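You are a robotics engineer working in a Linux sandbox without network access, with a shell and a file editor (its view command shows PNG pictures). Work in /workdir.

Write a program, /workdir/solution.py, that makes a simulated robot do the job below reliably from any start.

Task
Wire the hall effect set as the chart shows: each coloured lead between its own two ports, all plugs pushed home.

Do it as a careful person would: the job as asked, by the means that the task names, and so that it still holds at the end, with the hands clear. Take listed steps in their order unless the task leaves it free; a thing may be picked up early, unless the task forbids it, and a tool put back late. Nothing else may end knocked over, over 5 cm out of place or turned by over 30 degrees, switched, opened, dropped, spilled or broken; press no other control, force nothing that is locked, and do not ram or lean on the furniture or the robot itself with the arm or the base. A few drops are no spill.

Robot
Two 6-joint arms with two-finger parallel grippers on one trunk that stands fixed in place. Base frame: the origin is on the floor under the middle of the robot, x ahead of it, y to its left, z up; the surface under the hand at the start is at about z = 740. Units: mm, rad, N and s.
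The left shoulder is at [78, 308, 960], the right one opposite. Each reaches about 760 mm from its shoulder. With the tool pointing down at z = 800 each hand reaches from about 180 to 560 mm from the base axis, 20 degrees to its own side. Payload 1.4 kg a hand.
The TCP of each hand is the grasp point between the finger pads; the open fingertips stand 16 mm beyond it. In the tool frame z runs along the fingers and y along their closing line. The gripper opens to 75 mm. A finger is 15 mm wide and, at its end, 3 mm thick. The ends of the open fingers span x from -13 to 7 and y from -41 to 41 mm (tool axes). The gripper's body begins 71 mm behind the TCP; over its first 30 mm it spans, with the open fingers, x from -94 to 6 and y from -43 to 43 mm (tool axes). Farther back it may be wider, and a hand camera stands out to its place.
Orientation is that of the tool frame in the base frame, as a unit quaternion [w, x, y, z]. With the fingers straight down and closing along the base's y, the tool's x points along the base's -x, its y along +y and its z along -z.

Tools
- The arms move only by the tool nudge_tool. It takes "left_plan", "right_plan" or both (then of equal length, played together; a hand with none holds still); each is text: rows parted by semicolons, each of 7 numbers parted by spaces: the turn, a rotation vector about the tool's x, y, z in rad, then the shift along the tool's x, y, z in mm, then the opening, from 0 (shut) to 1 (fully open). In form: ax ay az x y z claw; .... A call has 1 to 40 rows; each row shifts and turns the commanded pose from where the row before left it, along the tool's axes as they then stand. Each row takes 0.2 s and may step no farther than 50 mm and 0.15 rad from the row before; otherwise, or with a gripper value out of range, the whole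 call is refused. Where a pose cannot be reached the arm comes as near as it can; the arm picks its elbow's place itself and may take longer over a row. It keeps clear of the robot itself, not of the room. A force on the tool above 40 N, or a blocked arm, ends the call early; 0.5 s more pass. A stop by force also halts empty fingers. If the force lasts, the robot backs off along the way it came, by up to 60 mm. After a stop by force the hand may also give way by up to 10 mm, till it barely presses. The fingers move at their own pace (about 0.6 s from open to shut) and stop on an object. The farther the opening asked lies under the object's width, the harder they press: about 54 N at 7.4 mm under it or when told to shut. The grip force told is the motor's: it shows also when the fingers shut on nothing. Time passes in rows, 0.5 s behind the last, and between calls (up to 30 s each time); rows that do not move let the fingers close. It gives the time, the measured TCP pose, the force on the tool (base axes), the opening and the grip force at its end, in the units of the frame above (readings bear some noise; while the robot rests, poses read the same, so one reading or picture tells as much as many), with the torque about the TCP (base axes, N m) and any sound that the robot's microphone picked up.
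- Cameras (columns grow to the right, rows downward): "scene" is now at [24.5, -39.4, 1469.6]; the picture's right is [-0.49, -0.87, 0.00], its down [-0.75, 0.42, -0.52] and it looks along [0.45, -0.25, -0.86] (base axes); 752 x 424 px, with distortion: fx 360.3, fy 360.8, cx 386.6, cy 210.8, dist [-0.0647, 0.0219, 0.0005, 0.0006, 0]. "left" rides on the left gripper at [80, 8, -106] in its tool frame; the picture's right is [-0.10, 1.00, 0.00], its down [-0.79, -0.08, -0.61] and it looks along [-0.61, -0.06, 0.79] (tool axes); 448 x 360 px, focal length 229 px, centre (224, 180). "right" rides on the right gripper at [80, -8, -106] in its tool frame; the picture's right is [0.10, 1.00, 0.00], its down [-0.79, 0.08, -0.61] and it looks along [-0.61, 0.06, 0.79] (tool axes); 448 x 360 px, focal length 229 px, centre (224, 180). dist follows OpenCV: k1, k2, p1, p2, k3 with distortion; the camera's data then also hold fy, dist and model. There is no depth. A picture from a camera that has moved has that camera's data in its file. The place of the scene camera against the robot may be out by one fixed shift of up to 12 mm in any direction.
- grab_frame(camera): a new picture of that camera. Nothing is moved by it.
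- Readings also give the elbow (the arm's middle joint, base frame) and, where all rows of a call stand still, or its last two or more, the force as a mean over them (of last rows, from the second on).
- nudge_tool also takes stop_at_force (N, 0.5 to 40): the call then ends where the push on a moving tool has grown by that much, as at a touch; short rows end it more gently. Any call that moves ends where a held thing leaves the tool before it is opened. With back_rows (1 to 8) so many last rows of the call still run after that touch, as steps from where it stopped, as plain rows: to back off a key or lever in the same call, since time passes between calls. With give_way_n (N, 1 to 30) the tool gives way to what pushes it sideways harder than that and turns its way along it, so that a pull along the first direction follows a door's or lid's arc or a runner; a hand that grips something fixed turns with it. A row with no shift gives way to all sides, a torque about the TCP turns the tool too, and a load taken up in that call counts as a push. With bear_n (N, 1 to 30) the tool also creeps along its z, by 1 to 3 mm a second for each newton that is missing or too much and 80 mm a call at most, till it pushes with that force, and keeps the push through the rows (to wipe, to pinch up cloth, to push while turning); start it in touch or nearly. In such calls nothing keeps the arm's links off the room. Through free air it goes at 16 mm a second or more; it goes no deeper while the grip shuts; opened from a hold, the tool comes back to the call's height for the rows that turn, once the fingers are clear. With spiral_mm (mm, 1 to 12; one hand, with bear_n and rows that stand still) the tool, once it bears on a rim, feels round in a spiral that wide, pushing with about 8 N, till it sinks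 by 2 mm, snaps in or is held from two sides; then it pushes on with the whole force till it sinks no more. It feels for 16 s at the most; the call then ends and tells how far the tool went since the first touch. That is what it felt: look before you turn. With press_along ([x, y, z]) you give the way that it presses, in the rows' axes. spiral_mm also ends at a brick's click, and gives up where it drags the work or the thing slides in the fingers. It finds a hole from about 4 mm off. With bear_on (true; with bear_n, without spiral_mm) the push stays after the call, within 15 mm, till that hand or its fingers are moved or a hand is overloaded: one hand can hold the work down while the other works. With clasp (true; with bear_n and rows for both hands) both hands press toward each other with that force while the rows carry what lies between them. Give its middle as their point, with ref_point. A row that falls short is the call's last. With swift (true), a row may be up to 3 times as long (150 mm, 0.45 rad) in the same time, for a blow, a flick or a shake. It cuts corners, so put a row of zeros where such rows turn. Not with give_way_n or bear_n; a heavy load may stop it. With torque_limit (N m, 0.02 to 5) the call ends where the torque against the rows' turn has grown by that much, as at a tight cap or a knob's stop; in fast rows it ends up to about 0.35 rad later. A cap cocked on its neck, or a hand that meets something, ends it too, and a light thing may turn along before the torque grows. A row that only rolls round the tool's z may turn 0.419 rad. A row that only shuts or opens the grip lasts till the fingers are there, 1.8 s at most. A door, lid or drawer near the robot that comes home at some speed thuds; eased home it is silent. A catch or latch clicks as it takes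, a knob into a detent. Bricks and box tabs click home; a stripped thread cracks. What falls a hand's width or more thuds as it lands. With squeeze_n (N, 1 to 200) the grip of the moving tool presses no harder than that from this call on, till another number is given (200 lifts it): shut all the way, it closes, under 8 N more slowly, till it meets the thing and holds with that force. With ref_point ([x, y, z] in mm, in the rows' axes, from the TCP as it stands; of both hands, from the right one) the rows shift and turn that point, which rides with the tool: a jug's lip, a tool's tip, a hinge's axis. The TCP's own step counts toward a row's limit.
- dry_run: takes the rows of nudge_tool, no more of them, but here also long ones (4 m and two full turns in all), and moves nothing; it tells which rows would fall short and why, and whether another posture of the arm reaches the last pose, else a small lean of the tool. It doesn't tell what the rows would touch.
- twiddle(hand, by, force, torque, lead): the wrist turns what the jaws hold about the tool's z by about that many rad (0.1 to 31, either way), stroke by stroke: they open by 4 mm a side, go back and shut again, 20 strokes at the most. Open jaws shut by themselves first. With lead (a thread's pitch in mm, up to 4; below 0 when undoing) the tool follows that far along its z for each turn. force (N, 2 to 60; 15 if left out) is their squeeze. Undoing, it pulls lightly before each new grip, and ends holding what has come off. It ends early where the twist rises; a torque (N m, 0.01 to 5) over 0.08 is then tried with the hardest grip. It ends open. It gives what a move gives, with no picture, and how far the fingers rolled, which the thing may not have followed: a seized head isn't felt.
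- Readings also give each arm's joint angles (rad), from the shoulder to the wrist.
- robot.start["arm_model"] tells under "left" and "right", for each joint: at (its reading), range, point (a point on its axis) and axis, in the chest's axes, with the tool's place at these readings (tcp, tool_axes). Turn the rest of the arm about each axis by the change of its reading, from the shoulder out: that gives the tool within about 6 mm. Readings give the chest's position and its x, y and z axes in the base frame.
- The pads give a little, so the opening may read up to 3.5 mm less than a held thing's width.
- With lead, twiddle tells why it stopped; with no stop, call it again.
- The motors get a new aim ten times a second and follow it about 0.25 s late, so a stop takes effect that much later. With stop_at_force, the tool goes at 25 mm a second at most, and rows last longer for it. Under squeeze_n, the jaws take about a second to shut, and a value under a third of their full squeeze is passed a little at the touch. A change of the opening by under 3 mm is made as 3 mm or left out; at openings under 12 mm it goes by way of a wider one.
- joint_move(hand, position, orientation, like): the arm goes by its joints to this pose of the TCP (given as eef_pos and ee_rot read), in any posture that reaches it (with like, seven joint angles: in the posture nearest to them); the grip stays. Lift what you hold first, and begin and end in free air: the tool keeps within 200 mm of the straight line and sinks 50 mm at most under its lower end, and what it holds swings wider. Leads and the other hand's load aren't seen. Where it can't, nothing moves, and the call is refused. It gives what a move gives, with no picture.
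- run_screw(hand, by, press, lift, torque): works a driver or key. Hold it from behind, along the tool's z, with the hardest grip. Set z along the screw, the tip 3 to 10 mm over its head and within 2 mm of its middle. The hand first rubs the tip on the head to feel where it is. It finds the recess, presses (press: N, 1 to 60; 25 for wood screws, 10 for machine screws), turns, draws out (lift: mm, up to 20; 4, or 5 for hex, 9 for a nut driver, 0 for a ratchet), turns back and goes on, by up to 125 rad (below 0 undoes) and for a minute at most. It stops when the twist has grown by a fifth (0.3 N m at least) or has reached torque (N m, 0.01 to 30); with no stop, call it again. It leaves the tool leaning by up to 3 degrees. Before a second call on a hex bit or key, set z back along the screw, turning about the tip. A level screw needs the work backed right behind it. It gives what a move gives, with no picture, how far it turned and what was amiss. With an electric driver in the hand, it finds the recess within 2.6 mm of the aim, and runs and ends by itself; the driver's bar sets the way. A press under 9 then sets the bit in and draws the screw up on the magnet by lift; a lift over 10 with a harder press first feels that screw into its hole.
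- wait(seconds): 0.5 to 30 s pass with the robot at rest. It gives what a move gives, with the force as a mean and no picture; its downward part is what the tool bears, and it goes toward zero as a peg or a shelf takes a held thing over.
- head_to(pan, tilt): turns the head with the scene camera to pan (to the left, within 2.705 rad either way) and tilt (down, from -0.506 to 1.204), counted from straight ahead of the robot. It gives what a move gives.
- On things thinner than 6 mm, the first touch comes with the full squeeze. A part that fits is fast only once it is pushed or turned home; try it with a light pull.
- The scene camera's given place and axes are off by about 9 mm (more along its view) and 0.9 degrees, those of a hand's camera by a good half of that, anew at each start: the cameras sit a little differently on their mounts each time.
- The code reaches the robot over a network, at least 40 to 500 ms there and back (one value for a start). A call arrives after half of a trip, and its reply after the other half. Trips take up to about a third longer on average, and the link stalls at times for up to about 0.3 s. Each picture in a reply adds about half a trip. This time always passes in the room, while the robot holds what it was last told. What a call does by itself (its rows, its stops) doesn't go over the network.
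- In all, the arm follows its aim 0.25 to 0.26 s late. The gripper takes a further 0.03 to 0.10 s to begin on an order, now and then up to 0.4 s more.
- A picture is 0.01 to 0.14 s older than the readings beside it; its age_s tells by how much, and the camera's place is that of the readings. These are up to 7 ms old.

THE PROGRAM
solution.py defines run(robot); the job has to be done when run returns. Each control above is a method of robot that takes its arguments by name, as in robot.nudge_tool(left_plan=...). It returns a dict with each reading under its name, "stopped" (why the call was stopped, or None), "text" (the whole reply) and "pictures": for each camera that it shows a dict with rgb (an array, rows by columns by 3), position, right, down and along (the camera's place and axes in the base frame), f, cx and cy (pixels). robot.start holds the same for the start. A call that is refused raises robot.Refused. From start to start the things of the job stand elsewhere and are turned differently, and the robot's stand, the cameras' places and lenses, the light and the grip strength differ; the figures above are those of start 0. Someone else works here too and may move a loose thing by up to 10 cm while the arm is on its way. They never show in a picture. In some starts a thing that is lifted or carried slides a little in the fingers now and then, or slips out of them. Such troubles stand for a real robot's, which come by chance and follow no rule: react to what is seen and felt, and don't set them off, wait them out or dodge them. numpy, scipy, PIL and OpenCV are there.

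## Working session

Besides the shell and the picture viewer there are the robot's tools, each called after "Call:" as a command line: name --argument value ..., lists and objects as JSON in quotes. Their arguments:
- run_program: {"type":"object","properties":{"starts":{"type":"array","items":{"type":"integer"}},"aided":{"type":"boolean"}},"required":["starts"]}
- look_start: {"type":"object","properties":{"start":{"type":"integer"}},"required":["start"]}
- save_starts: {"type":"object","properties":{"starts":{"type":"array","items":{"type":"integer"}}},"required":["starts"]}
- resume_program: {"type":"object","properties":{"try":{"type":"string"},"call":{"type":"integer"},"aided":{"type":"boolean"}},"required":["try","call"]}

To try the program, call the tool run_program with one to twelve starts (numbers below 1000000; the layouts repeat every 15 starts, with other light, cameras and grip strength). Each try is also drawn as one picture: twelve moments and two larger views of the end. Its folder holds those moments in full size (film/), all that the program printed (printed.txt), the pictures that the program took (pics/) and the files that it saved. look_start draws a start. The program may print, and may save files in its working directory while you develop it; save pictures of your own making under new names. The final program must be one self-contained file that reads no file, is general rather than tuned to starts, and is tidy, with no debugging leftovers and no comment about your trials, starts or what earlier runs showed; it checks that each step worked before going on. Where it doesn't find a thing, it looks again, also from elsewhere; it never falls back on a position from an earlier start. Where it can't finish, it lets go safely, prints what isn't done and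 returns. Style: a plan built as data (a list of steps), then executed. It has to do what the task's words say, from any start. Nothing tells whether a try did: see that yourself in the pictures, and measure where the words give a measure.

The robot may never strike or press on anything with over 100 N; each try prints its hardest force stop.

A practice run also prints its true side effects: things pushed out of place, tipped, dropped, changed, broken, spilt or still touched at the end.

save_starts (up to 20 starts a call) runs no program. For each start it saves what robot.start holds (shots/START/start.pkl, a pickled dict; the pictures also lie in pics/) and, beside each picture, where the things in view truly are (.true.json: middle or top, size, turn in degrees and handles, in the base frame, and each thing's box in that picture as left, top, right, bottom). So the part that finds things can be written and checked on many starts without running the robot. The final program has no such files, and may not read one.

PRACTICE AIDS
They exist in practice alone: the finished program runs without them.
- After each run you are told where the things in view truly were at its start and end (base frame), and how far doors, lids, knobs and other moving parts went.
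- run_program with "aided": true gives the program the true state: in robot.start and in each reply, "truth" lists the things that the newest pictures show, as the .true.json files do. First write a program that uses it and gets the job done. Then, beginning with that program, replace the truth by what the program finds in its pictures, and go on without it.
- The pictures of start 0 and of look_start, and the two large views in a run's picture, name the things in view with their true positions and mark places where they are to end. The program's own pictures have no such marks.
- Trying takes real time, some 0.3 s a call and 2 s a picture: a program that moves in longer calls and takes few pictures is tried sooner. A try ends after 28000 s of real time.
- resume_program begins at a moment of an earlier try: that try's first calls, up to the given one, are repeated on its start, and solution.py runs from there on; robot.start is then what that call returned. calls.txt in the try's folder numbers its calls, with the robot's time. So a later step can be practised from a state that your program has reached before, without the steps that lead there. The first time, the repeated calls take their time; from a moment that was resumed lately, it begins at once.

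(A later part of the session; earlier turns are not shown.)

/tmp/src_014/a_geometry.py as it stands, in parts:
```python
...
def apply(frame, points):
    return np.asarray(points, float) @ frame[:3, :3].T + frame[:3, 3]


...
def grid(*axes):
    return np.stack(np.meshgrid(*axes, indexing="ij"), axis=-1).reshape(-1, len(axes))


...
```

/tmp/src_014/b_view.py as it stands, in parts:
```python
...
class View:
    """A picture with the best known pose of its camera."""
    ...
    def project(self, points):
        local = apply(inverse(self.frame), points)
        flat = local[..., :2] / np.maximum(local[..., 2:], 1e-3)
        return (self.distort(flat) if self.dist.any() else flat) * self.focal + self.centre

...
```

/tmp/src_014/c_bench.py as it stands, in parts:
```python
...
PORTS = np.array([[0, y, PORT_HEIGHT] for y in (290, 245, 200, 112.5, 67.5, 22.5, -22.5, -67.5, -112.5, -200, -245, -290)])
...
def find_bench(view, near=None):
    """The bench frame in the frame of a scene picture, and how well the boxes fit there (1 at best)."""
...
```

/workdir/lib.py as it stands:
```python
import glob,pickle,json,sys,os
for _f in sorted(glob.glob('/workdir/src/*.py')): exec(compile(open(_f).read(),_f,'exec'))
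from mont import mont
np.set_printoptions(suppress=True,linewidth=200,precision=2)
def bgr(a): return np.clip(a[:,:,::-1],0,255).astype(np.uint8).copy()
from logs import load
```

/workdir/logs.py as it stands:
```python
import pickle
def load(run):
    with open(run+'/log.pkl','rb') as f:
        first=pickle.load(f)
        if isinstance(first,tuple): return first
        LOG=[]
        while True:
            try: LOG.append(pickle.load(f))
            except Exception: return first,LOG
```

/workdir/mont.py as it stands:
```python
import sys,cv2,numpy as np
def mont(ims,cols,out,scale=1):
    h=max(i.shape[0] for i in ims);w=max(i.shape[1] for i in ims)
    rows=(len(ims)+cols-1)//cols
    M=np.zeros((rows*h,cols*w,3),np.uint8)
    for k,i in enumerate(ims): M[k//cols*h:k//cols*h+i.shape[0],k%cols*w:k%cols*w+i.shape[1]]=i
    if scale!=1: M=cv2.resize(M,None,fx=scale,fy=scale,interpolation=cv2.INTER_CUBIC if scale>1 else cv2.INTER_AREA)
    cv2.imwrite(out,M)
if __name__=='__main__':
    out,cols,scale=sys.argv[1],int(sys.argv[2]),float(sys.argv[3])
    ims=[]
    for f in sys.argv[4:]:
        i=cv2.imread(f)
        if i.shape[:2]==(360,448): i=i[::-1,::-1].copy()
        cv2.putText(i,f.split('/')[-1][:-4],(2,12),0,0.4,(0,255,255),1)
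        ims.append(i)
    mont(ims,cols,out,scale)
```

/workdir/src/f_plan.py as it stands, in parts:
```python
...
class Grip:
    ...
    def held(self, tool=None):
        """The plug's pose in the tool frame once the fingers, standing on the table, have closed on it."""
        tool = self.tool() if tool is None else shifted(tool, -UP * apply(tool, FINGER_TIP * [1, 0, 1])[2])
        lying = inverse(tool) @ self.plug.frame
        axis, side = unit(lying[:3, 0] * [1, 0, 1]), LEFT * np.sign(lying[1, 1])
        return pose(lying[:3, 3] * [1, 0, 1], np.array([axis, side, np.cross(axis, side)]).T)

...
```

```bash
cd /workdir && for k in 10 11 4; do echo == $k; cat runs/016_start$k/printed.txt | grep -v '^ *$' | grep -v 'home.*!' | uniq | cut -c1-130 | head -75; done
```

```text
== 10
['blue', 'black', 'red', 'green', 'yellow', 'white']
[52 #47] pick left blue plug at -66, 327, turned -14 tilt 0.5 back False cost 2.2
[64 #55] lift_out [-66.84  37.39 465.  ]
[74 #57] insert 7
    try 4 roll -0.55 touch [-1.1 -3.1  0.6] ([477.0, -181.0, 775.0], -90.0, 90) 3:-1.5 11:-0.3 13W:-2.1b miss
    try 4 roll -0.55 touch [ 0.3 -0.3  1.3] ([478.0, -178.0, 776.0], -90.0, 90) 3:2.1 11:9.6 IN
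[107 #80] pick right blue plug at -192, 30, turned 19 tilt 0.3 back False cost 14.1
[119 #88] insert 10
    try LO roll 0.0 touch [ 3.9 -0.7  1.7] ([476.0, -356.0, 775.0], -90.0, 88) 3:8.2 11:12.8 IN
[170 #121] pick right black plug at -69, 101, turned 0 tilt 0.5 back False cost 1.0
[183 #129] lift_out [-80.73 173.23 465.  ]
[192 #131] insert 6
    try 3 roll 0.0 touch [1.3 0.1 1.1] ([480.0, -132.0, 776.0], -90.0, 90) 3:1.7 11:6.5 IN
[216 #147] pick right black plug at -160, 157, turned 55 tilt 0.5 back False cost 1.7
[229 #155] insert 2
    try OUT- roll 0.2 touch [2.5 0.6 2.4] ([478.0, 90.0, 777.0], 90.0, 90) 3:5.4 11:11.2 IN
[255 #172] pick left red plug at -77, 288, turned 2 tilt 0.5 back False cost 1.3
[267 #180] lift_out [-62.31  84.04 465.  ]
[276 #182] insert 1
    try OUT+ roll -0.0 touch [2.7 0.4 1.8] ([480.0, 135.0, 776.0], -90.0, 90) 3:3.8 11:8.2 IN
[295 #196] pick left red plug at -110, 102, turned -19 tilt 0.5 back False cost 0.9
[307 #204] insert 4
    try 1 roll -0.0 touch [2.7 0.2 1.9] ([480.0, -43.0, 776.0], -90.0, 89) 3:4.6 11:10.1 IN
[327 #219] pick right green plug at -89, -332, turned 9 tilt 0.5 back False cost 1.7
[338 #227] lift_out [-72.79 -15.79 465.  ]
[348 #229] insert 3
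    try SHIELD roll 0.0 touch [2.2 0.8 1.8]  3:3.3 11:9.1 IN
[373 #245] pick left green plug at -188, -20, turned -36 tilt 0.5 back False cost 13.1
[386 #253] insert 0
    try GUARD roll -0.0 touch [-2.9 -0.1 -2.4]  3:-3.4 11:-4.2 miss
    try GUARD roll -0.0 touch [-2.7 -0.6 -1. ]  3:-3.5 11:-4.1 miss
    try GUARD roll -0.0 touch [-2.6 -0.3 -1.7]  3:-3.5 11:-4.2 miss
    try GUARD roll -0.0 touch [-2.9  1.1 -0.7]  3:-3.3 11:-4.2 miss
    try GUARD roll -0.0 touch [-3.2  1.4 -0. ]  3:-3.6 11:-4.3 miss
    try GUARD roll -0.0 touch [-2.8  0.2  0.1]  3:-3.7 11:-4.2 miss
    try GUARD roll -0.0 touch [-1.9  0.9  2.4]  3:-2.5 11:-3.2 miss
green lead: the green plug does not go into port GUARD
[445 #297] set_down left green plug at -125, 300, turned 0 tilt 0.5006417387688356 back False cost 0.2
[456 #305] pick left green plug at -130, 307, turned 51 tilt 0.5 back False cost 13.0
[467 #313] insert 0
    try GUARD roll -0.0 touch [-9.8  1.2 -6.6]  3:-9.8 11:16.3 IN
    330 stopped in row 9 (left hand): the force on the tool passed its limit at 40 N (the readings are from 
    344 stopped in row 8 (left hand): the force on the tool passed its limit at 40 N (the readings are from 
    360 stopped in row 8 (left hand): the force on the tool passed its limit at 40 N (the readings are from 
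    home 14:16.4b 17:16.5b 20:17.3b 22:18.0b 24:18.2b 26:18.2b 14:23.3b 17:23.2b 20:23.1b 22:24.1b 24:23.4b 26:23.7b 14:23.6b 17:2
[571 #374] pick right yellow plug at -163, -257, turned -33 tilt 0.5 back False cost 1.8
[582 #382] lift_out [-71.98 -31.91 465.  ]
[591 #384] insert 9
    try HI roll 0.0 touch [1.3 0.4 1.2] ([477.0, -310.0, 776.0], -90.0, 90) 3:4.9 11:10.5 IN
[610 #398] pick right yellow plug at -117, -9, turned 30 tilt 0.5 back False cost 3.0
[622 #406] insert 5
    try 2 roll 0.0 touch [ 2.  -0.7  1. ] ([475.0, -89.0, 778.0], -92.0, 96) 3:3.6 11:3.9 miss
    try 2 roll 0.0 touch [3.  1.2 2.4] ([476.0, -86.0, 779.0], -92.0, 96) 3:3.7 11:3.6 miss
    try 2 roll 0.0 touch [3.6 1.  0.8] ([476.0, -87.0, 777.0], -92.0, 97) 3:3.8 11:3.6 miss
    try 2 roll 0.0 touch [ 2.5  0.1 -2. ] ([475.0, -88.0, 775.0], -92.0, 96) 3:3.7 11:7.5 IN
[706 #459] pick left white plug at -85, 48, turned -49 tilt 0.6 back False cost 1.3
white lead: the white plug at -79, 46, turned -49 cannot be taken as it lies
[716 #465] pick left white plug at -84, 48, turned -49 tilt 0.6 back False cost 6.3
white lead: the white plug at -80, 46, turned -50 cannot be taken as it lies
[726 #471] pick left white plug at -85, 48, turned -49 tilt 0.6 back False cost 12.1
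white lead: the white plug at -80, 46, turned -50 cannot be taken as it lies
[737 #477] pick left white plug at -84, 48, turned -49 tilt 0.6 back False cost 16.3
white lead: the white plug at -80, 47, turned -50 cannot be taken as it lies
[747 #483] pick left white plug at -84, 48, turned -49 tilt 0.6 back False cost 21.3
white lead: the white plug at -79, 47, turned -51 cannot be taken as it lies
[757 #489] pick left white plug at -84, 48, turned -49 tilt 0.6 back False cost 26.3
white lead: the white plug at -80, 47, turned -50 cannot be taken as it lies
[768 #495] pick left white plug at -84, 48, turned -49 tilt 0.6 back False cost 31.3
white lead: the white plug at -80, 47, turned -50 cannot be taken as it lies
[778 #501] pick left white plug at -84, 48, turned -49 tilt 0.6 back False cost 36.3
white lead: the white plug at -81, 47, turned -51 cannot be taken as it lies
[788 #507] pick left white plug at -85, 49, turned -49 tilt 0.6 back False cost 41.3
white lead: the white plug at -80, 47, turned -50 cannot be taken as it lies
[798 #513] pick left white plug at -84, 48, turned -49 tilt 0.6 back False cost 46.3
white lead: the white plug at -80, 46, turned -50 cannot be taken as it lies
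== 11
['white', 'yellow', 'red', 'black', 'blue', 'green']
[61 #46] pick right white plug at -56, -62, turned 9 tilt 0.5 back False cost 0.8
    52 stopped in row 2 (right hand): the force on the tool passed its limit at 40 N (the readings are from
white lead: right arm: stopped in row 2 (right hand): the force on the tool passed its limit at 40 N (the readings are from after 
[75 #53] set_down right white plug at -163, -150, turned 0 tilt 0.5016247575298247 back False cost 0.1
[86 #61] pick right white plug at -69, 23, turned 10 tilt 0.5 back False cost 0.8
[100 #69] insert 8
    try PROBE roll 0.0 touch [-0.3  0.7  0.8] ([528.0, -222.0, 775.0], -90.0, 89) 3:-0.7 11:7.7 IN
[127 #85] pick right white plug at -167, -162, turned -25 tilt 0.5 back False cost 1.0
[140 #93] insert 11
    try FIELD roll 0.0 touch [ 1.2 -1.   1.4] ([527.0, -402.0, 775.0], -91.0, 89) 3:0.4 11:9.2 IN
[161 #108] pick right yellow plug at -88, -209, turned -3 tilt 0.5 back False cost 0.7
[175 #116] lift_out [-80.9   29.97 465.  ]
[185 #118] insert 9
    try HI roll 0.0 touch [-0.6  1.2 -1. ] ([527.0, -307.0, 773.0], -90.0, 89) 3:-1.2 11:-1.8 miss
    try HI roll 0.0 touch [ 1.8 -0.7  1.7] ([530.0, -310.0, 776.0], -91.0, 89) 3:2.4 11:7.6 IN
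[220 #140] pick right yellow plug at -183, -72, turned 117 tilt 0.5 back False cost 2.1
[235 #148] insert 5
    try 2 roll 0.0 touch [1.7 0.2 1.4] ([529.0, -87.0, 776.0], -91.0, 91) 3:2.7 11:8.0 IN
[271 #166] pick right red plug at -93, 75, turned -19 tilt 0.5 back False cost 1.2
[285 #174] insert 4
    try 1 roll 0.0 touch [1.4 0.2 1.9] ([530.0, -42.0, 776.0], -91.0, 90) 3:1.8 11:7.5 IN
[312 #190] pick left red plug at -61, 156, turned -11 tilt 0.5 back False cost 1.0
[327 #198] insert 1
    try OUT+ roll -0.0 touch [2.  0.2 1.8] ([528.0, 135.0, 776.0], -90.0, 89) 3:1.4 11:9.9 IN
[348 #213] pick right black plug at -135, -153, turned -11 tilt 0.5 back False cost 10.5
[362 #221] lift_out [-83.68 171.05 465.  ]
[372 #223] insert 6
    try 3 roll 0.0 touch [-1.  -0.2 -2.4] ([528.0, -133.0, 769.0], -89.0, 77) 3:-1.4 11:-1.7 miss
    try 3 roll 0.0 touch [-0.8  0.6 -0.8] ([528.0, -132.0, 770.0], -89.0, 77) 3:-1.4 11:-1.7 miss
    try 3 roll 0.0 touch [-1.   0.3 -1.6] ([528.0, -132.0, 769.0], -89.0, 77) 3:-1.4 11:-2.0 miss
    try 3 roll 0.0 touch [-0.7 -0.6 -0.8] ([528.0, -133.0, 770.0], -88.0, 77) 3:-1.1 11:-1.5 miss
    try 3 roll 0.0 touch [-0.9  0.2  0.6] ([528.0, -132.0, 772.0], -88.0, 76) 3:-1.0 11:-1.4 miss
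    try 3 roll 0.0 touch [-0.9 -0.1  1.3] ([528.0, -132.0, 772.0], -89.0, 77) 3:-1.2 11:-1.6 miss
    try 3 roll 0.0 touch [-0.9  0.9  2.2] ([528.0, -131.0, 773.0], -88.0, 77) 3:-1.6 11:-1.8 miss
black lead: the black plug does not go into port 3
[440 #267] set_down right black plug at -132, 150, turned 0 tilt 0.498488081066566 back False cost 0.4
[453 #275] pick right black plug at -137, 153, turned 48 tilt 0.5 back False cost 2.6
[469 #283] insert 6
    try 3 roll 0.0 touch [-11.7  -1.5  -5. ] ([516.0, -134.0, 771.0], -89.0, 87) 3:-9.7 11:-6.8b IN
    301 stopped in row 8 (right hand): the force on the tool passed its limit at 40 N (the readings are from
black lead: no hand can take a black plug
[537 #325] pick left blue plug at -187, 361, turned -5 tilt 0.6 back False cost 1.3
[555 #333] lift_out [-99.8   22.47 465.  ]
[565 #335] insert 7
    try 4 roll -0.55 touch [-0.8 -2.7  2.6] ([527.0, -181.0, 777.0], -90.0, 89) 3:-1.3 11:-0.3 13W:-1.4b miss
    try 4 roll -0.55 touch [-0.4 -0.9  1. ] ([527.0, -179.0, 776.0], -91.0, 90) 3:0.4 11:7.0 IN
[602 #357] pick right blue plug at -132, 9, turned 78 tilt 0.5 back False cost 1.9
[617 #365] insert 10
    try LO roll 0.0 touch [ 1.2 -0.1  1.1] ([530.0, -355.0, 776.0], -90.0, 90) 3:2.2 11:7.1 IN
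[640 #380] pick right green plug at -210, -309, turned -12 tilt 0.5 back False cost 2.2
[653 #388] lift_out [-94.87  46.23 465.  ]
[664 #390] insert 3
    try SHIELD roll 0.2 touch [1.2 0.6 1.7]  3:1.7 11:7.2 IN
[691 #406] pick left green plug at -108, 112, turned -33 tilt 0.5 back False cost 3.9
[706 #414] insert 0
    try GUARD roll -0.0 touch [-8.3  0.2 -0.4]  3:-8.0 11:-0.7 IN
black lead: no hand can take a black plug
FILLED 11 seen 11 unseated set()
== 4
['green', 'black', 'red', 'blue', 'white', 'yellow']
[60 #47] pick right green plug at -85, -306, turned -2 tilt 0.5 back False cost 0.8
[74 #55] lift_out [-88.15 -76.24 465.  ]
[84 #57] insert 3
    try SHIELD roll 0.0 touch [2.  0.2 1.6]  3:2.3 11:9.3 IN
[106 #71] pick left green plug at -150, -72, turned -43 tilt 0.5 back False cost 3.1
[120 #79] insert 0
    try GUARD roll -0.0 touch [2.7 0.1 2. ]  3:4.0 11:10.4 IN
[142 #93] pick right black plug at -101, -38, turned 7 tilt 0.5 back False cost 0.9
[156 #101] insert 6
    try 3 roll 0.0 touch [2.  0.3 1.7] ([478.0, -82.0, 777.0], -90.0, 89) 3:4.6 11:10.7 IN
[177 #115] pick right black plug at -88, -124, turned 13 tilt 0.5 back False cost 0.7
[190 #123] insert 2
    try OUT- roll 0.4 touch [1.6 0.5 1.1] ([480.0, 140.0, 776.0], -90.0, 90) 3:2.9 11:5.3 13W:10.2b IN
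[229 #144] pick left red plug at -112, 247, turned -6 tilt 0.5 back False cost 1.4
[243 #152] lift_out [-81.89 343.92 465.  ]
[252 #154] insert 1
    try OUT+ roll -0.0 touch [ 3.5 -0.5  2.2] ([479.0, 184.0, 772.0], -101.0, 69) 3:2.7 11:2.1 miss
    try OUT+ roll -0.0 touch [ 3.3 -0.5  0.3] ([479.0, 184.0, 770.0], -101.0, 69) 3:2.7 11:2.1 miss
    try OUT+ roll -0.0 touch [ 3.1  1.2 -0.3] ([479.0, 185.0, 770.0], -101.0, 69) 3:2.7 11:1.8 miss
    try OUT+ roll -0.0 touch [2.5 1.2 2.9] ([478.0, 185.0, 773.0], -102.0, 69) 3:2.6 11:2.1 miss
    try OUT+ roll -0.0 touch [ 3.1 -0.3 -2.5] ([479.0, 184.0, 767.0], -102.0, 69) 3:2.5 11:1.8 miss
    try OUT+ roll -0.0 touch [ 2.6 -0.7  4.6] ([478.0, 183.0, 774.0], -102.0, 69) 3:2.8 11:1.7 miss
    try OUT+ roll -0.0 touch [ 2.  -3.3  1.8] ([477.0, 181.0, 772.0], -102.0, 69) 3:2.6 11:2.2 miss
red lead: the red plug does not go into port OUT+
[318 #198] set_down left red plug at -123, 345, turned 0 tilt 0.5049993373753591 back False cost 0.0
[329 #206] pick left red plug at -128, 346, turned -1 tilt 0.5 back False cost 1.5
[342 #214] insert 1
    try OUT+ roll -0.0 touch [ 1.5 -0.2  0.3] ([477.0, 184.0, 777.0], -89.0, 80) 3:0.7 11:-0.1 miss
    try OUT+ roll -0.0 touch [1.8 1.  2. ] ([478.0, 185.0, 779.0], -89.0, 79) 3:3.5 11:3.3 miss
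    try OUT+ roll -0.0 touch [2.6 0.5 3. ] ([479.0, 185.0, 780.0], -89.0, 79) 3:3.2 11:3.4 miss
    try OUT+ roll -0.0 touch [ 1.1  0.4 -2.2] ([478.0, 185.0, 775.0], -89.0, 79) 3:0.3 11:-0.3 miss
    try OUT+ roll -0.0 touch [ 1.2 -1.3 -0.2] ([478.0, 183.0, 777.0], -89.0, 79) 3:0.5 11:-0.2 miss
    try OUT+ roll -0.0 touch [-0.7 -0.2  2.3] ([476.0, 184.0, 780.0], -89.0, 79) 3:3.1 11:3.5 miss
    try OUT+ roll -0.0 touch [ 2.  -1.1  4.5] ([478.0, 183.0, 782.0], -89.0, 79) 3:3.0 11:2.8 miss
red lead: the red plug does not go into port OUT+
[407 #258] set_down left red plug at -138, 150, turned 0 tilt 0.4956006718761801 back False cost 0.3
[420 #266] pick left red plug at -173, 318, turned 66 tilt 0.5 back False cost 1.6
[432 #274] insert 1
    try OUT+ roll -0.0 touch [1.9 0.4 0.8] ([480.0, 185.0, 776.0], -89.0, 90) 3:2.0 11:6.9 IN
[455 #288] pick left red plug at -127, 152, turned -82 tilt 0.5 back False cost 4.4
    294 stopped in row 2 (left hand): the force on the tool passed its limit at 40 N (the readings are from 
red lead: left arm: stopped in row 2 (left hand): the force on the tool passed its limit at 40 N (the readings are from after the 
[469 #295] set_down left red plug at -123, -45, turned 0 tilt 0.4997188410884455 back False cost 0.5
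[484 #303] pick left red plug at -141, -54, turned -86 tilt 0.5 back False cost 1.0
[499 #311] insert 4
    try 1 roll -0.0 touch [ 2.1 -1.5  0.3] ([478.0, 6.0, 775.0], 91.0, 90) 3:4.4 11:9.8 IN
[528 #328] pick left blue plug at -128, 296, turned 11 tilt 0.5 back False cost 1.7
[541 #336] lift_out [-90.52  23.37 465.  ]
[551 #338] insert 7
    try 4 roll -0.4 touch [ 1.  -0.2  1.2] ([478.0, -129.0, 777.0], -90.0, 90) 3:3.3 11:10.0 IN
[579 #354] pick right blue plug at -155, 25, turned 99 tilt 0.5 back False cost 2.6
[594 #362] insert 10
    try LO roll 0.0 touch [ 3.6 -0.9  1.8] ([477.0, -305.0, 777.0], -90.0, 92) 3:4.4 11:10.7 IN
[626 #381] pick right white plug at -89, 36, turned 30 tilt 0.5 back False cost 0.8
[641 #389] lift_out [ -67.62 -305.55  465.  ]
[652 #391] insert 8
    try PROBE roll 0.0 touch [2.4 0.8 0.6] ([478.0, -171.0, 776.0], -91.0, 90) 3:3.9 11:9.6 IN
[673 #405] pick right white plug at -130, -258, turned -18 tilt 0.5 back False cost 0.8
[686 #413] insert 11
    try FIELD roll 0.0 touch [2.3 0.2 1.8] ([478.0, -350.0, 777.0], 90.0, 90) 3:3.5 11:4.7 13W:11.4b IN
[724 #436] pick right yellow plug at -170, -235, turned -23 tilt 0.3 back False cost 8.2
[737 #444] lift_out [-70.83 -44.76 465.  ]
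[747 #446] insert 9
    try HI roll 0.0 touch [-1.4  0.2 -0.6] ([477.0, -260.0, 773.0], -90.0, 79) 3:-1.9 11:-2.7 miss
    try HI roll 0.0 touch [-1.2 -0.7  0.1] ([477.0, -261.0, 774.0], -90.0, 80) 3:-1.7 11:-2.6 miss
    try HI roll 0.0 touch [-1.3 -1.1  0.7] ([477.0, -262.0, 774.0], -90.0, 80) 3:-1.8 11:-2.3 miss
    try HI roll 0.0 touch [-1.1  0.1  0.1] ([477.0, -260.0, 773.0], -90.0, 79) 3:-1.8 11:-2.3 miss
    try HI roll 0.0 touch [-1.2 -0.1  1. ] ([477.0, -260.0, 774.0], -90.0, 79) 3:-1.8 11:-2.4 miss
    try HI roll 0.0 touch [-1.2  0.   1.5] ([477.0, -260.0, 775.0], -89.0, 79) 3:-1.8 11:-2.3 miss
    try HI roll 0.0 touch [-1.2 -0.   2. ] ([477.0, -260.0, 775.0], -89.0, 79) 3:-1.8 11:-2.3 miss
yellow lead: the yellow plug does not go into port HI
[813 #490] set_down right yellow plug at -123, -60, turned 0 tilt 0.2998978667741811 back False cost 1.5
[825 #498] pick right yellow plug at -117, -59, turned 0 tilt 0.5 back False cost 1.0
[839 #506] insert 5
```

```bash
cd /workdir && cat > sc.py <<'EOF'
# sc.py RUN lo hi [cols] : scene pictures (cropped to the bench) between two calls
from lib import *
st,LOG=load(sys.argv[1]); lo,hi=int(sys.argv[2]),int(sys.argv[3]); cols=int(sys.argv[4]) if len(sys.argv)>4 else 2
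ims=[];bench=None;last=None
for l in LOG:
    if l['kind']=='pic' and l['cam']=='scene':
        v=View(l['pic'])
        if bench is None: bench,_=find_bench(v)
        if not lo<=l['call']<=hi: continue
        if last is not None and l['call']-last<4: last=l['call']; continue
        last=l['call']
        p=v.project(apply(bench,grid([-340,30],[-430,430],[0,60])))
        x0,y0=np.maximum(p.min(0),0).astype(int); x1,y1=p.max(0).astype(int)
        im=cv2.resize(bgr(v.rgb[y0:y1,x0:x1]),(760,int(760*(y1-y0)/(min(x1,752)-x0))),interpolation=cv2.INTER_CUBIC)
        cv2.putText(im,str(l['call']),(2,14),0,.5,(0,255,255),1); ims.append(im)
mont(ims[:8],cols,'v/a.png'); print(len(ims))
EOF
python3 sc.py runs/016_start2 275 420
```

```text
5
```

View /workdir/v/a.png

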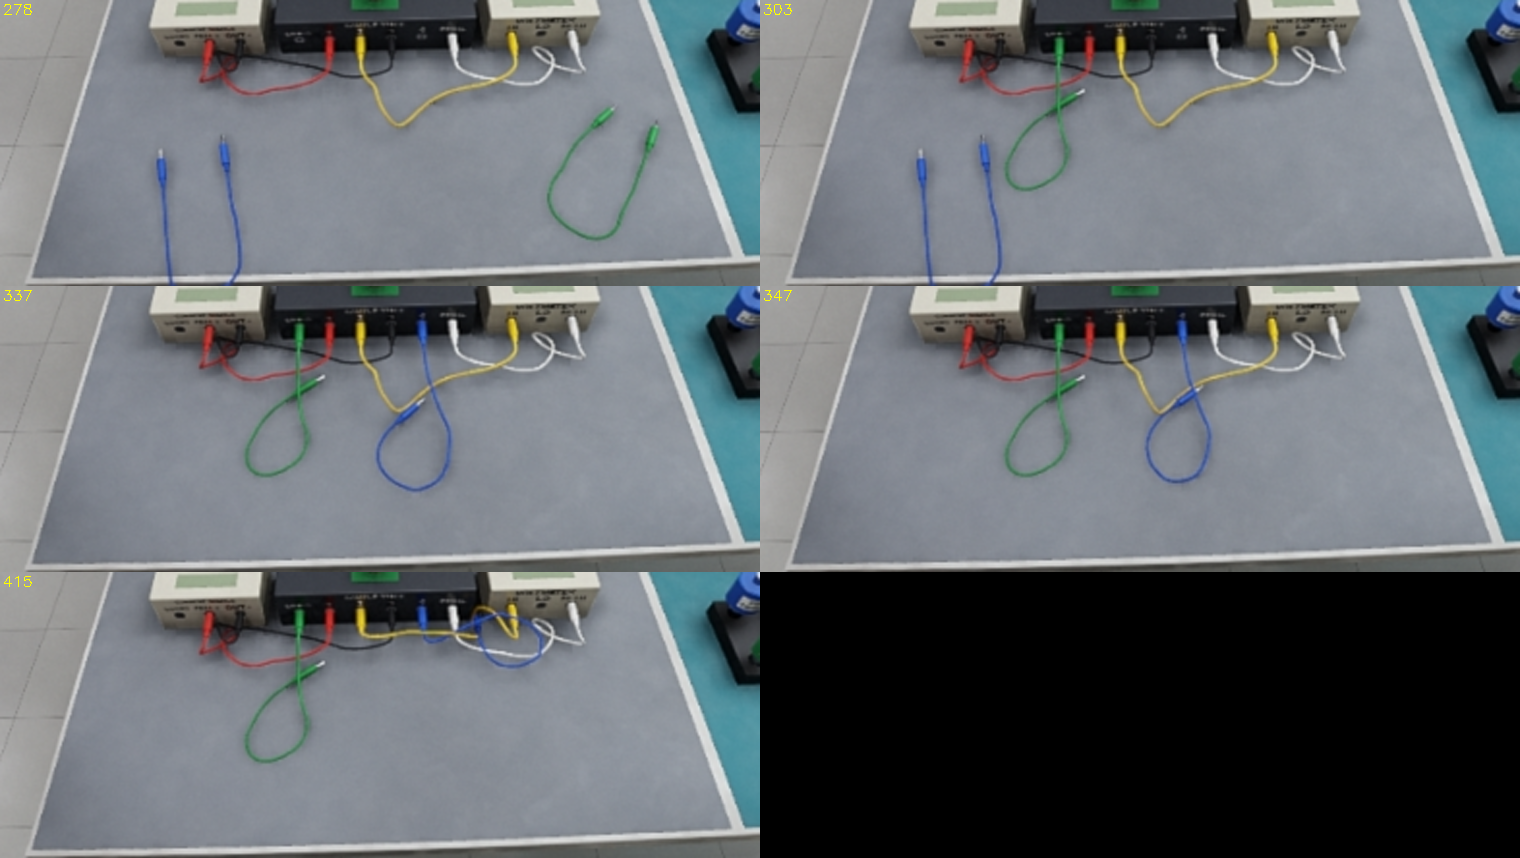

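```bash
cd /workdir && cat > an6.py <<'EOF'
# history of true plug places near the ports
from lib import *
st,LOG=load(sys.argv[1]); colour=sys.argv[2]; y=float(sys.argv[3])
last=None
for l in LOG:
    T=l.get('truth') or l.get('reply',{}).get('truth') or []
    for t in T:
        if t['name']==colour+' plug' and abs(t['centre'][1]-y)<6 and t['centre'][2]>765:
            s=(t['centre'],t['yaw'],t.get('tilt'))
            h=[x for x in l.get('reply',{}).get('text','').splitlines() if x.startswith('heard')]
            if s!=last or h: print(l['call'],s,h,l.get('reply',{}).get('left_grip_width'),l.get('reply',{}).get('right_grip_width'))
            last=s
EOF
python3 an6.py runs/016_start5 white -223 | tail -12; echo; python3 an6.py runs/016_start10 blue -355 | tail -14; echo;  python3 an6.py runs/016_start3 blue -255 | tail -8
cat > an7.py <<'EOF'
from lib import *
for run in sorted(glob.glob(sys.argv[1]+'*')):
    st,LOG=load(run); C=[l for l in LOG if l['kind']=='call' and l['name']=='nudge_tool']
    for k,l in enumerate(C):
        s=l['reply'].get('stopped') or ''
        if 'force' in s and ('row 1 ' in s or 'row 2 ' in s):
            side='left' if 'left_plan' in l['kw'] else 'right'
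            print(run[-7:],l['call'],side)
            for m in C[k-2:k+1]: r=m['reply']; print('    ',m['call'],r[side+'_force'],r[side+'_moment'],r[side+'_eef_pos'],r[side+'_grip_width'],r[side+'_gripper_force'],m['kw'][side+'_plan'][-9:])
EOF
python3 an7.py runs/016
```

```text
232 ([539.0, -223.0, 775.0], -89.0, 92) [] 23.4 9.6
234 ([541.0, -223.0, 775.0], -89.0, 92) ['heard: snap'] 23.4 9.6
237 ([541.0, -223.0, 776.0], -89.0, 91) [] 23.4 22.5
252 ([541.0, -223.0, 776.0], -90.0, 91) [] 23.4 9.3
260 ([541.0, -223.0, 776.0], -90.0, 90) [] 23.4 9.3
270 ([541.0, -223.0, 776.0], -90.0, 90) ['heard: snap'] 23.4 9.6
299 ([541.0, -223.0, 776.0], -90.0, 90) ['heard: snap'] 23.4 9.6
329 ([541.0, -223.0, 776.0], -90.0, 90) ['heard: snap'] 9.6 22.5
372 ([541.0, -223.0, 776.0], -90.0, 90) ['heard: snap'] 19.5 9.3
402 ([541.0, -223.0, 776.0], -90.0, 90) ['heard: snap'] 19.5 9.6
431 ([541.0, -223.0, 776.0], -90.0, 90) ['heard: snap'] 19.5 9.3
453 ([541.0, -223.0, 776.0], -90.0, 90) ['heard: snap'] 19.5 9.6

103 ([491.0, -355.0, 777.0], -90.0, 89) [] 22.8 9.5
105 ([491.0, -355.0, 776.0], -90.0, 89) [] 22.8 9.5
110 ([491.0, -355.0, 777.0], -90.0, 89) [] 22.8 9.5
111 ([491.0, -355.0, 777.0], -90.0, 88) [] 22.8 9.5
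113 ([491.0, -355.0, 777.0], -90.0, 89) ['heard: snap'] 22.8 9.5
140 ([491.0, -355.0, 777.0], -90.0, 89) ['heard: snap'] 22.8 9.5
164 ([491.0, -355.0, 777.0], -90.0, 89) ['heard: snap'] 22.8 9.8
189 ([491.0, -355.0, 777.0], -90.0, 89) ['heard: snap'] 9.5 22.8
211 ([491.0, -355.0, 777.0], -90.0, 89) ['heard: snap'] 9.8 22.8
229 ([491.0, -355.0, 776.0], -90.0, 89) [] 22.8 9.2
238 ([491.0, -355.0, 776.0], -90.0, 89) ['heard: snap'] 22.8 9.2
390 ([491.0, -355.0, 776.0], -90.0, 90) [] 23.0 9.5
391 ([491.0, -355.0, 776.0], -90.0, 90) ['heard: snap'] 23.0 9.5
451 ([491.0, -355.0, 776.0], -90.0, 90) ['heard: snap'] 23.0 9.5

371 ([529.0, -255.0, 776.0], 90.0, 90) [] 22.8 9.8
372 ([532.0, -255.0, 776.0], 90.0, 91) [] 22.8 9.8
373 ([538.0, -255.0, 776.0], 90.0, 91) [] 22.8 9.8
374 ([538.0, -255.0, 775.0], 90.0, 91) [] 22.8 9.8
375 ([538.0, -255.0, 776.0], 90.0, 91) [] 22.8 9.8
377 ([539.0, -255.0, 775.0], 91.0, 92) [] 22.8 9.8
381 ([542.0, -255.0, 775.0], 91.0, 92) ['heard: snap'] 22.8 9.8
384 ([542.0, -255.0, 775.0], 91.0, 91) [] 22.8 22.8
start11 52 right
     50 [0.3, 1.0, 4.5] [-0.1, 0.1, -0.11] [493.0, -175.5, 755.7] 24.3 0.0  0.333333
     51 [-0.8, 2.3, 8.0] [-0.14, 0.07, -0.15] [493.0, -175.7, 755.1] 24.3 0.1  0.333333
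     52 [0.3, 0.3, 0.1] [0.01, -0.02, -0.04] [494.6, -175.9, 755.7] 9.3 52.6  0.000000
_start3 209 right
     207 [1.0, -1.0, 4.9] [-0.03, 0.13, -0.03] [440.2, -268.0, 755.6] 23.4 0.0  0.333333
     208 [0.4, 0.9, 9.4] [0.08, 0.14, -0.08] [439.3, -268.2, 753.7] 23.4 0.0  0.333333
     209 [0.0, -0.7, -0.5] [0.01, -0.05, 0.0] [441.8, -267.2, 754.2] 9.4 53.6  0.000000
_start4 294 left
     292 [1.1, 0.4, 4.5] [0.14, 0.06, -0.06] [378.9, 103.3, 754.7] 23.4 0.1  0.333333
     293 [1.5, 2.7, 9.0] [0.1, 0.15, -0.12] [378.6, 103.5, 753.2] 23.4 0.0  0.333333
     294 [-0.2, 1.0, 0.9] [-0.02, -0.12, -0.05] [379.7, 102.7, 753.5] 9.6 60.2  0.000000
_start5 343 left
     341 [1.4, -1.0, 5.1] [-0.09, 0.17, -0.05] [385.9, 282.0, 753.8] 23.4 0.1  0.333333
     342 [-0.2, -1.7, 8.3] [0.03, 0.15, -0.03] [383.8, 282.5, 750.4] 23.4 0.0  0.333333
     343 [-0.5, -0.3, -0.6] [0.01, 0.01, -0.01] [385.0, 285.3, 750.5] 9.3 54.8  0.000000
_start8 130 left
     128 [0.0, 2.2, 3.6] [-0.06, 0.16, -0.09] [416.7, 324.1, 761.3] 23.5 0.1  0.333333
     129 [0.1, 1.2, 9.3] [0.0, 0.2, -0.08] [415.3, 324.3, 758.5] 23.5 0.1  0.333333
     130 [-0.1, 0.0, 1.7] [0.02, 0.09, 0.02] [416.8, 325.4, 759.1] 9.7 55.2  0.000000
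_start8 134 left
     132 [0.3, -0.4, 3.2] [0.06, 0.15, -0.12] [399.9, -130.3, 776.7] 9.2 55.3  0.000000
     133 [0.8, -0.1, 3.5] [0.07, 0.12, -0.13] [400.6, -131.7, 765.4] 9.2 55.4  0.000000
     134 [-0.1, 0.1, 1.1] [-0.05, 0.0, 0.0] [400.2, -130.4, 762.9] 9.7 54.5  0.000000
_start8 186 right
     184 [-1.1, 2.1, 3.7] [-0.12, 0.12, -0.04] [437.5, -170.1, 749.2] 23.3 0.0  0.333333
     185 [0.1, 1.7, 7.7] [-0.01, 0.0, -0.12] [437.3, -170.1, 748.7] 23.3 0.0  0.333333
     186 [-0.8, -0.2, 0.3] [0.05, -0.12, 0.0] [438.8, -169.6, 748.6] 9.7 55.1  0.000000
_start8 224 right
     222 [0.0, -0.7, 3.7] [-0.05, 0.15, -0.1] [413.5, -353.2, 749.7] 23.5 0.2  0.333333
     223 [-1.4, -1.5, 10.5] [0.2, -0.04, -0.05] [411.9, -352.4, 747.3] 23.3 0.1  0.333333
     224 [-1.6, 0.5, 0.9] [-0.01, -0.13, -0.02] [413.9, -352.2, 747.0] 9.4 55.4  0.000000
```

```bash
cd /workdir && cat > an8.py <<'EOF'
# an8.py run:call ... : crops of the held plug
from lib import *
ims=[];cache={}
for a in sys.argv[1:]:
    run,call=a.split(':'); run='runs/'+run.replace('_','_start')
    if run not in cache: cache={run:load(run)}
    st,LOG=cache[run]
    l=next(l for l in LOG if l['kind']=='pic' and 'held' in l and l['call']>=int(call))
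    v=View(l['pic'],l['mount']); c=v.project(l['held'][:3,3]); x0,y0=int(c[0])-45,int(c[1])-85
    im=np.clip(v.rgb[y0:y0+135,x0:x0+90]/255,0,1)**0.6*255
    im=cv2.resize(bgr(im),None,fx=3,fy=3,interpolation=cv2.INTER_CUBIC)
    for al in (-25,-15,15,31):
        p=(v.project(apply(l['held'],[al,0,0]))-[x0,y0]+.5)*3-.5; cv2.circle(im,tuple(np.round(p).astype(int)),2,(255,0,255),-1)
    im=im[::-1,::-1].copy(); cv2.putText(im,f"{a} {l['call']} {l['true'] and l['true'][1:]}",(2,12),0,.42,(0,255,255),1); ims.append(im)
mont(ims,6,'v/a.png')
EOF
python3 an8.py 016_9:176 016_9:184 016_9:236 016_9:244 016_9:321 016_9:381 016_9:553 016_9:561 016_9:643 016_4:144 016_4:154 016_4:214 016_11:213 016_11:223 016_8:352 016_8:360 016_2:348 016_2:356
```

```text
(no output)
```

View /workdir/v/a.png

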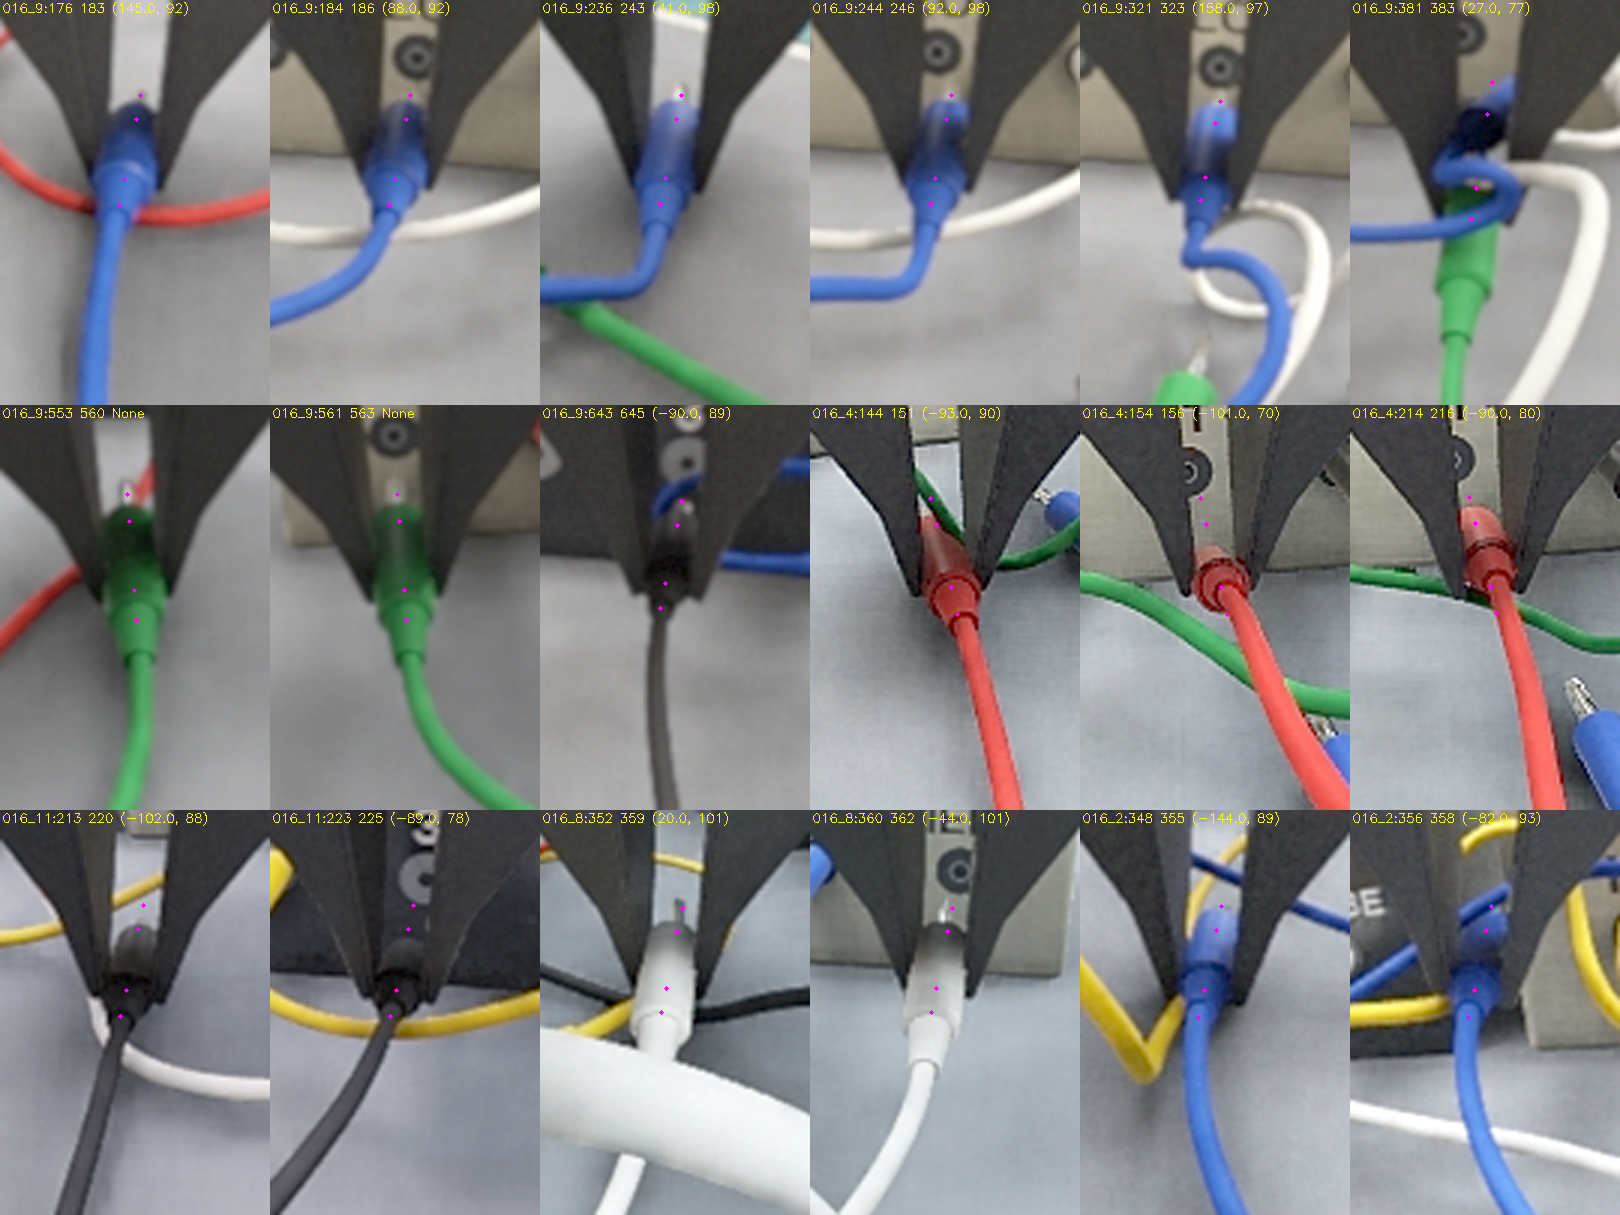

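```bash
cd /workdir
cat > mkheld.py <<'EOF'
from lib import *
D=[]
for run in sorted(sum([glob.glob('runs/%s_*'%r) for r in sys.argv[1:]],[])):
    st,LOG=load(run)
    T=[t for l in LOG for t in (l.get('truth') or []) if t['name'].endswith(' plug') and t['centre'][2]>773 and t['centre'][2]<778]
    # true bench from seated plugs
    last=[l for l in LOG if l['kind']=='pic' and l['cam']=='scene'][-1]['truth']
    S=[t for t in last if t['name'].endswith(' plug') and t['centre'][2]>773]
    if len(S)<4: continue
    fx=np.median([t['centre'][0] for t in S])+12
    ys=np.array([t['centre'][1] for t in S]); c=np.arange(-200,50,.5); y0=c[np.argmin([np.abs(ys[:,None]-k-PORTS[:,1]).min(1).sum() for k in c])]
    step=None
    for l in LOG:
        if l['kind']=='step': step=l
        if l['kind']=='pic' and 'held' in l:
            d=dict(run=run[5:].replace('start',''),call=l['call'],pic=l['pic'],mount=l['mount'],held=l['held0'],colour=l['colour'],tool=l['tool'],width=l['width'],step=step['name'],side=l['cam'],true=None)
            if l['true'] and l['true'][2] is not None:
                P=l['tool']@l['held0']; ctr=np.array(l['true'][0])-[fx,y0,740.5]
                d['true']=np.r_[P[:3,:3].T@(ctr-apply(P,[3,0,0])), l['true'][2]-90-np.degrees(np.arcsin(P[2,0]))]
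            D.append(d)
    print(run,fx,y0,len(D))
pickle.dump(D,open('v/held.pkl','wb'))
for s in ('pick','insert'):
    E=np.array([d['true'] for d in D if d['true'] is not None and d['step']==s]); print(s,len(E)); print(np.percentile(E,[5,25,50,75,95],axis=0))
EOF
python3 mkheld.py 014 016
```

```text
runs/014_start0 555.0 -110.0 27
runs/014_start1 505.0 -60.5 51
runs/016_start10 505.0 -110.0 73
runs/016_start11 555.0 -110.5 97
runs/016_start2 555.0 -10.0 119
runs/016_start3 555.0 -10.5 143
runs/016_start4 505.0 -60.5 174
runs/016_start5 555.0 -110.5 200
runs/016_start6 505.0 -110.0 225
runs/016_start7 555.0 -110.5 251
runs/016_start8 555.0 -60.5 275
runs/016_start9 555.0 -110.0 310
pick 133
[[-3.94 -1.52 -2.51 -2.42]
 [-0.62 -0.31 -1.74 -0.49]
 [ 0.31  0.11 -1.06 -0.21]
 [ 1.3   0.54 -0.52 -0.04]
 [ 3.13  1.21  0.7   3.47]]
insert 127
[[-4.46 -0.61 -2.66 -4.98]
 [-0.72 -0.13 -1.69 -0.55]
 [ 0.42  0.28 -1.23 -0.15]
 [ 1.54  0.66 -0.78  0.21]
 [ 2.54  1.13  0.55  2.2 ]]
```

```bash
cd /workdir && cat > th0.py <<'EOF'
from lib import *
D=pickle.load(open('v/held.pkl','rb'))
rng=np.random.default_rng(int(sys.argv[1])); ims=[]
def contour(v,H):
    parts=[apply(H,[[x,r*math.cos(a),r*math.sin(a)] for x,r in seg for a in np.arange(24)*math.pi/12]) for seg in ([(15,5.5),(-15,5.5)],[(-15,4.4),(-25,2.9)],[(15,2),(31,1.7)])]
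    return parts
for c in ['black','white','black','white','blue','yellow']:
  for step in ('pick','insert','insert'):
    C=[d for d in D if d['colour']==c and d['step']==step and d['true'] is not None and abs(d['true'][3])<1]
    d=C[rng.integers(len(C))]; v=View(d['pic'],d['mount']); H=d['held']
    c0=v.project(H[:3,3]); x0,y0=int(c0[0])-25,int(c0[1])-38
    im=np.clip(v.rgb[y0:y0+66,x0:x0+50]/255,0,1)**0.6*255
    im=cv2.resize(bgr(im),None,fx=5,fy=5,interpolation=cv2.INTER_CUBIC)
    for P in contour(v,H):
        p=(v.project(P)-[x0,y0]+.5)*5-.5
        for q in cv2.convexHull(p.astype(np.float32))[::2,0]: cv2.circle(im,tuple(np.round(q).astype(int)),1,(255,0,255),-1)
    im=im[::-1,::-1].copy(); cv2.putText(im,f"{d['run']} {d['call']} {d['true'].round(1)}",(2,12),0,.38,(0,255,255),1); ims.append(im)
mont(ims,6,'v/a.png')
EOF
python3 th0.py 1
```

```text
(no output)
```

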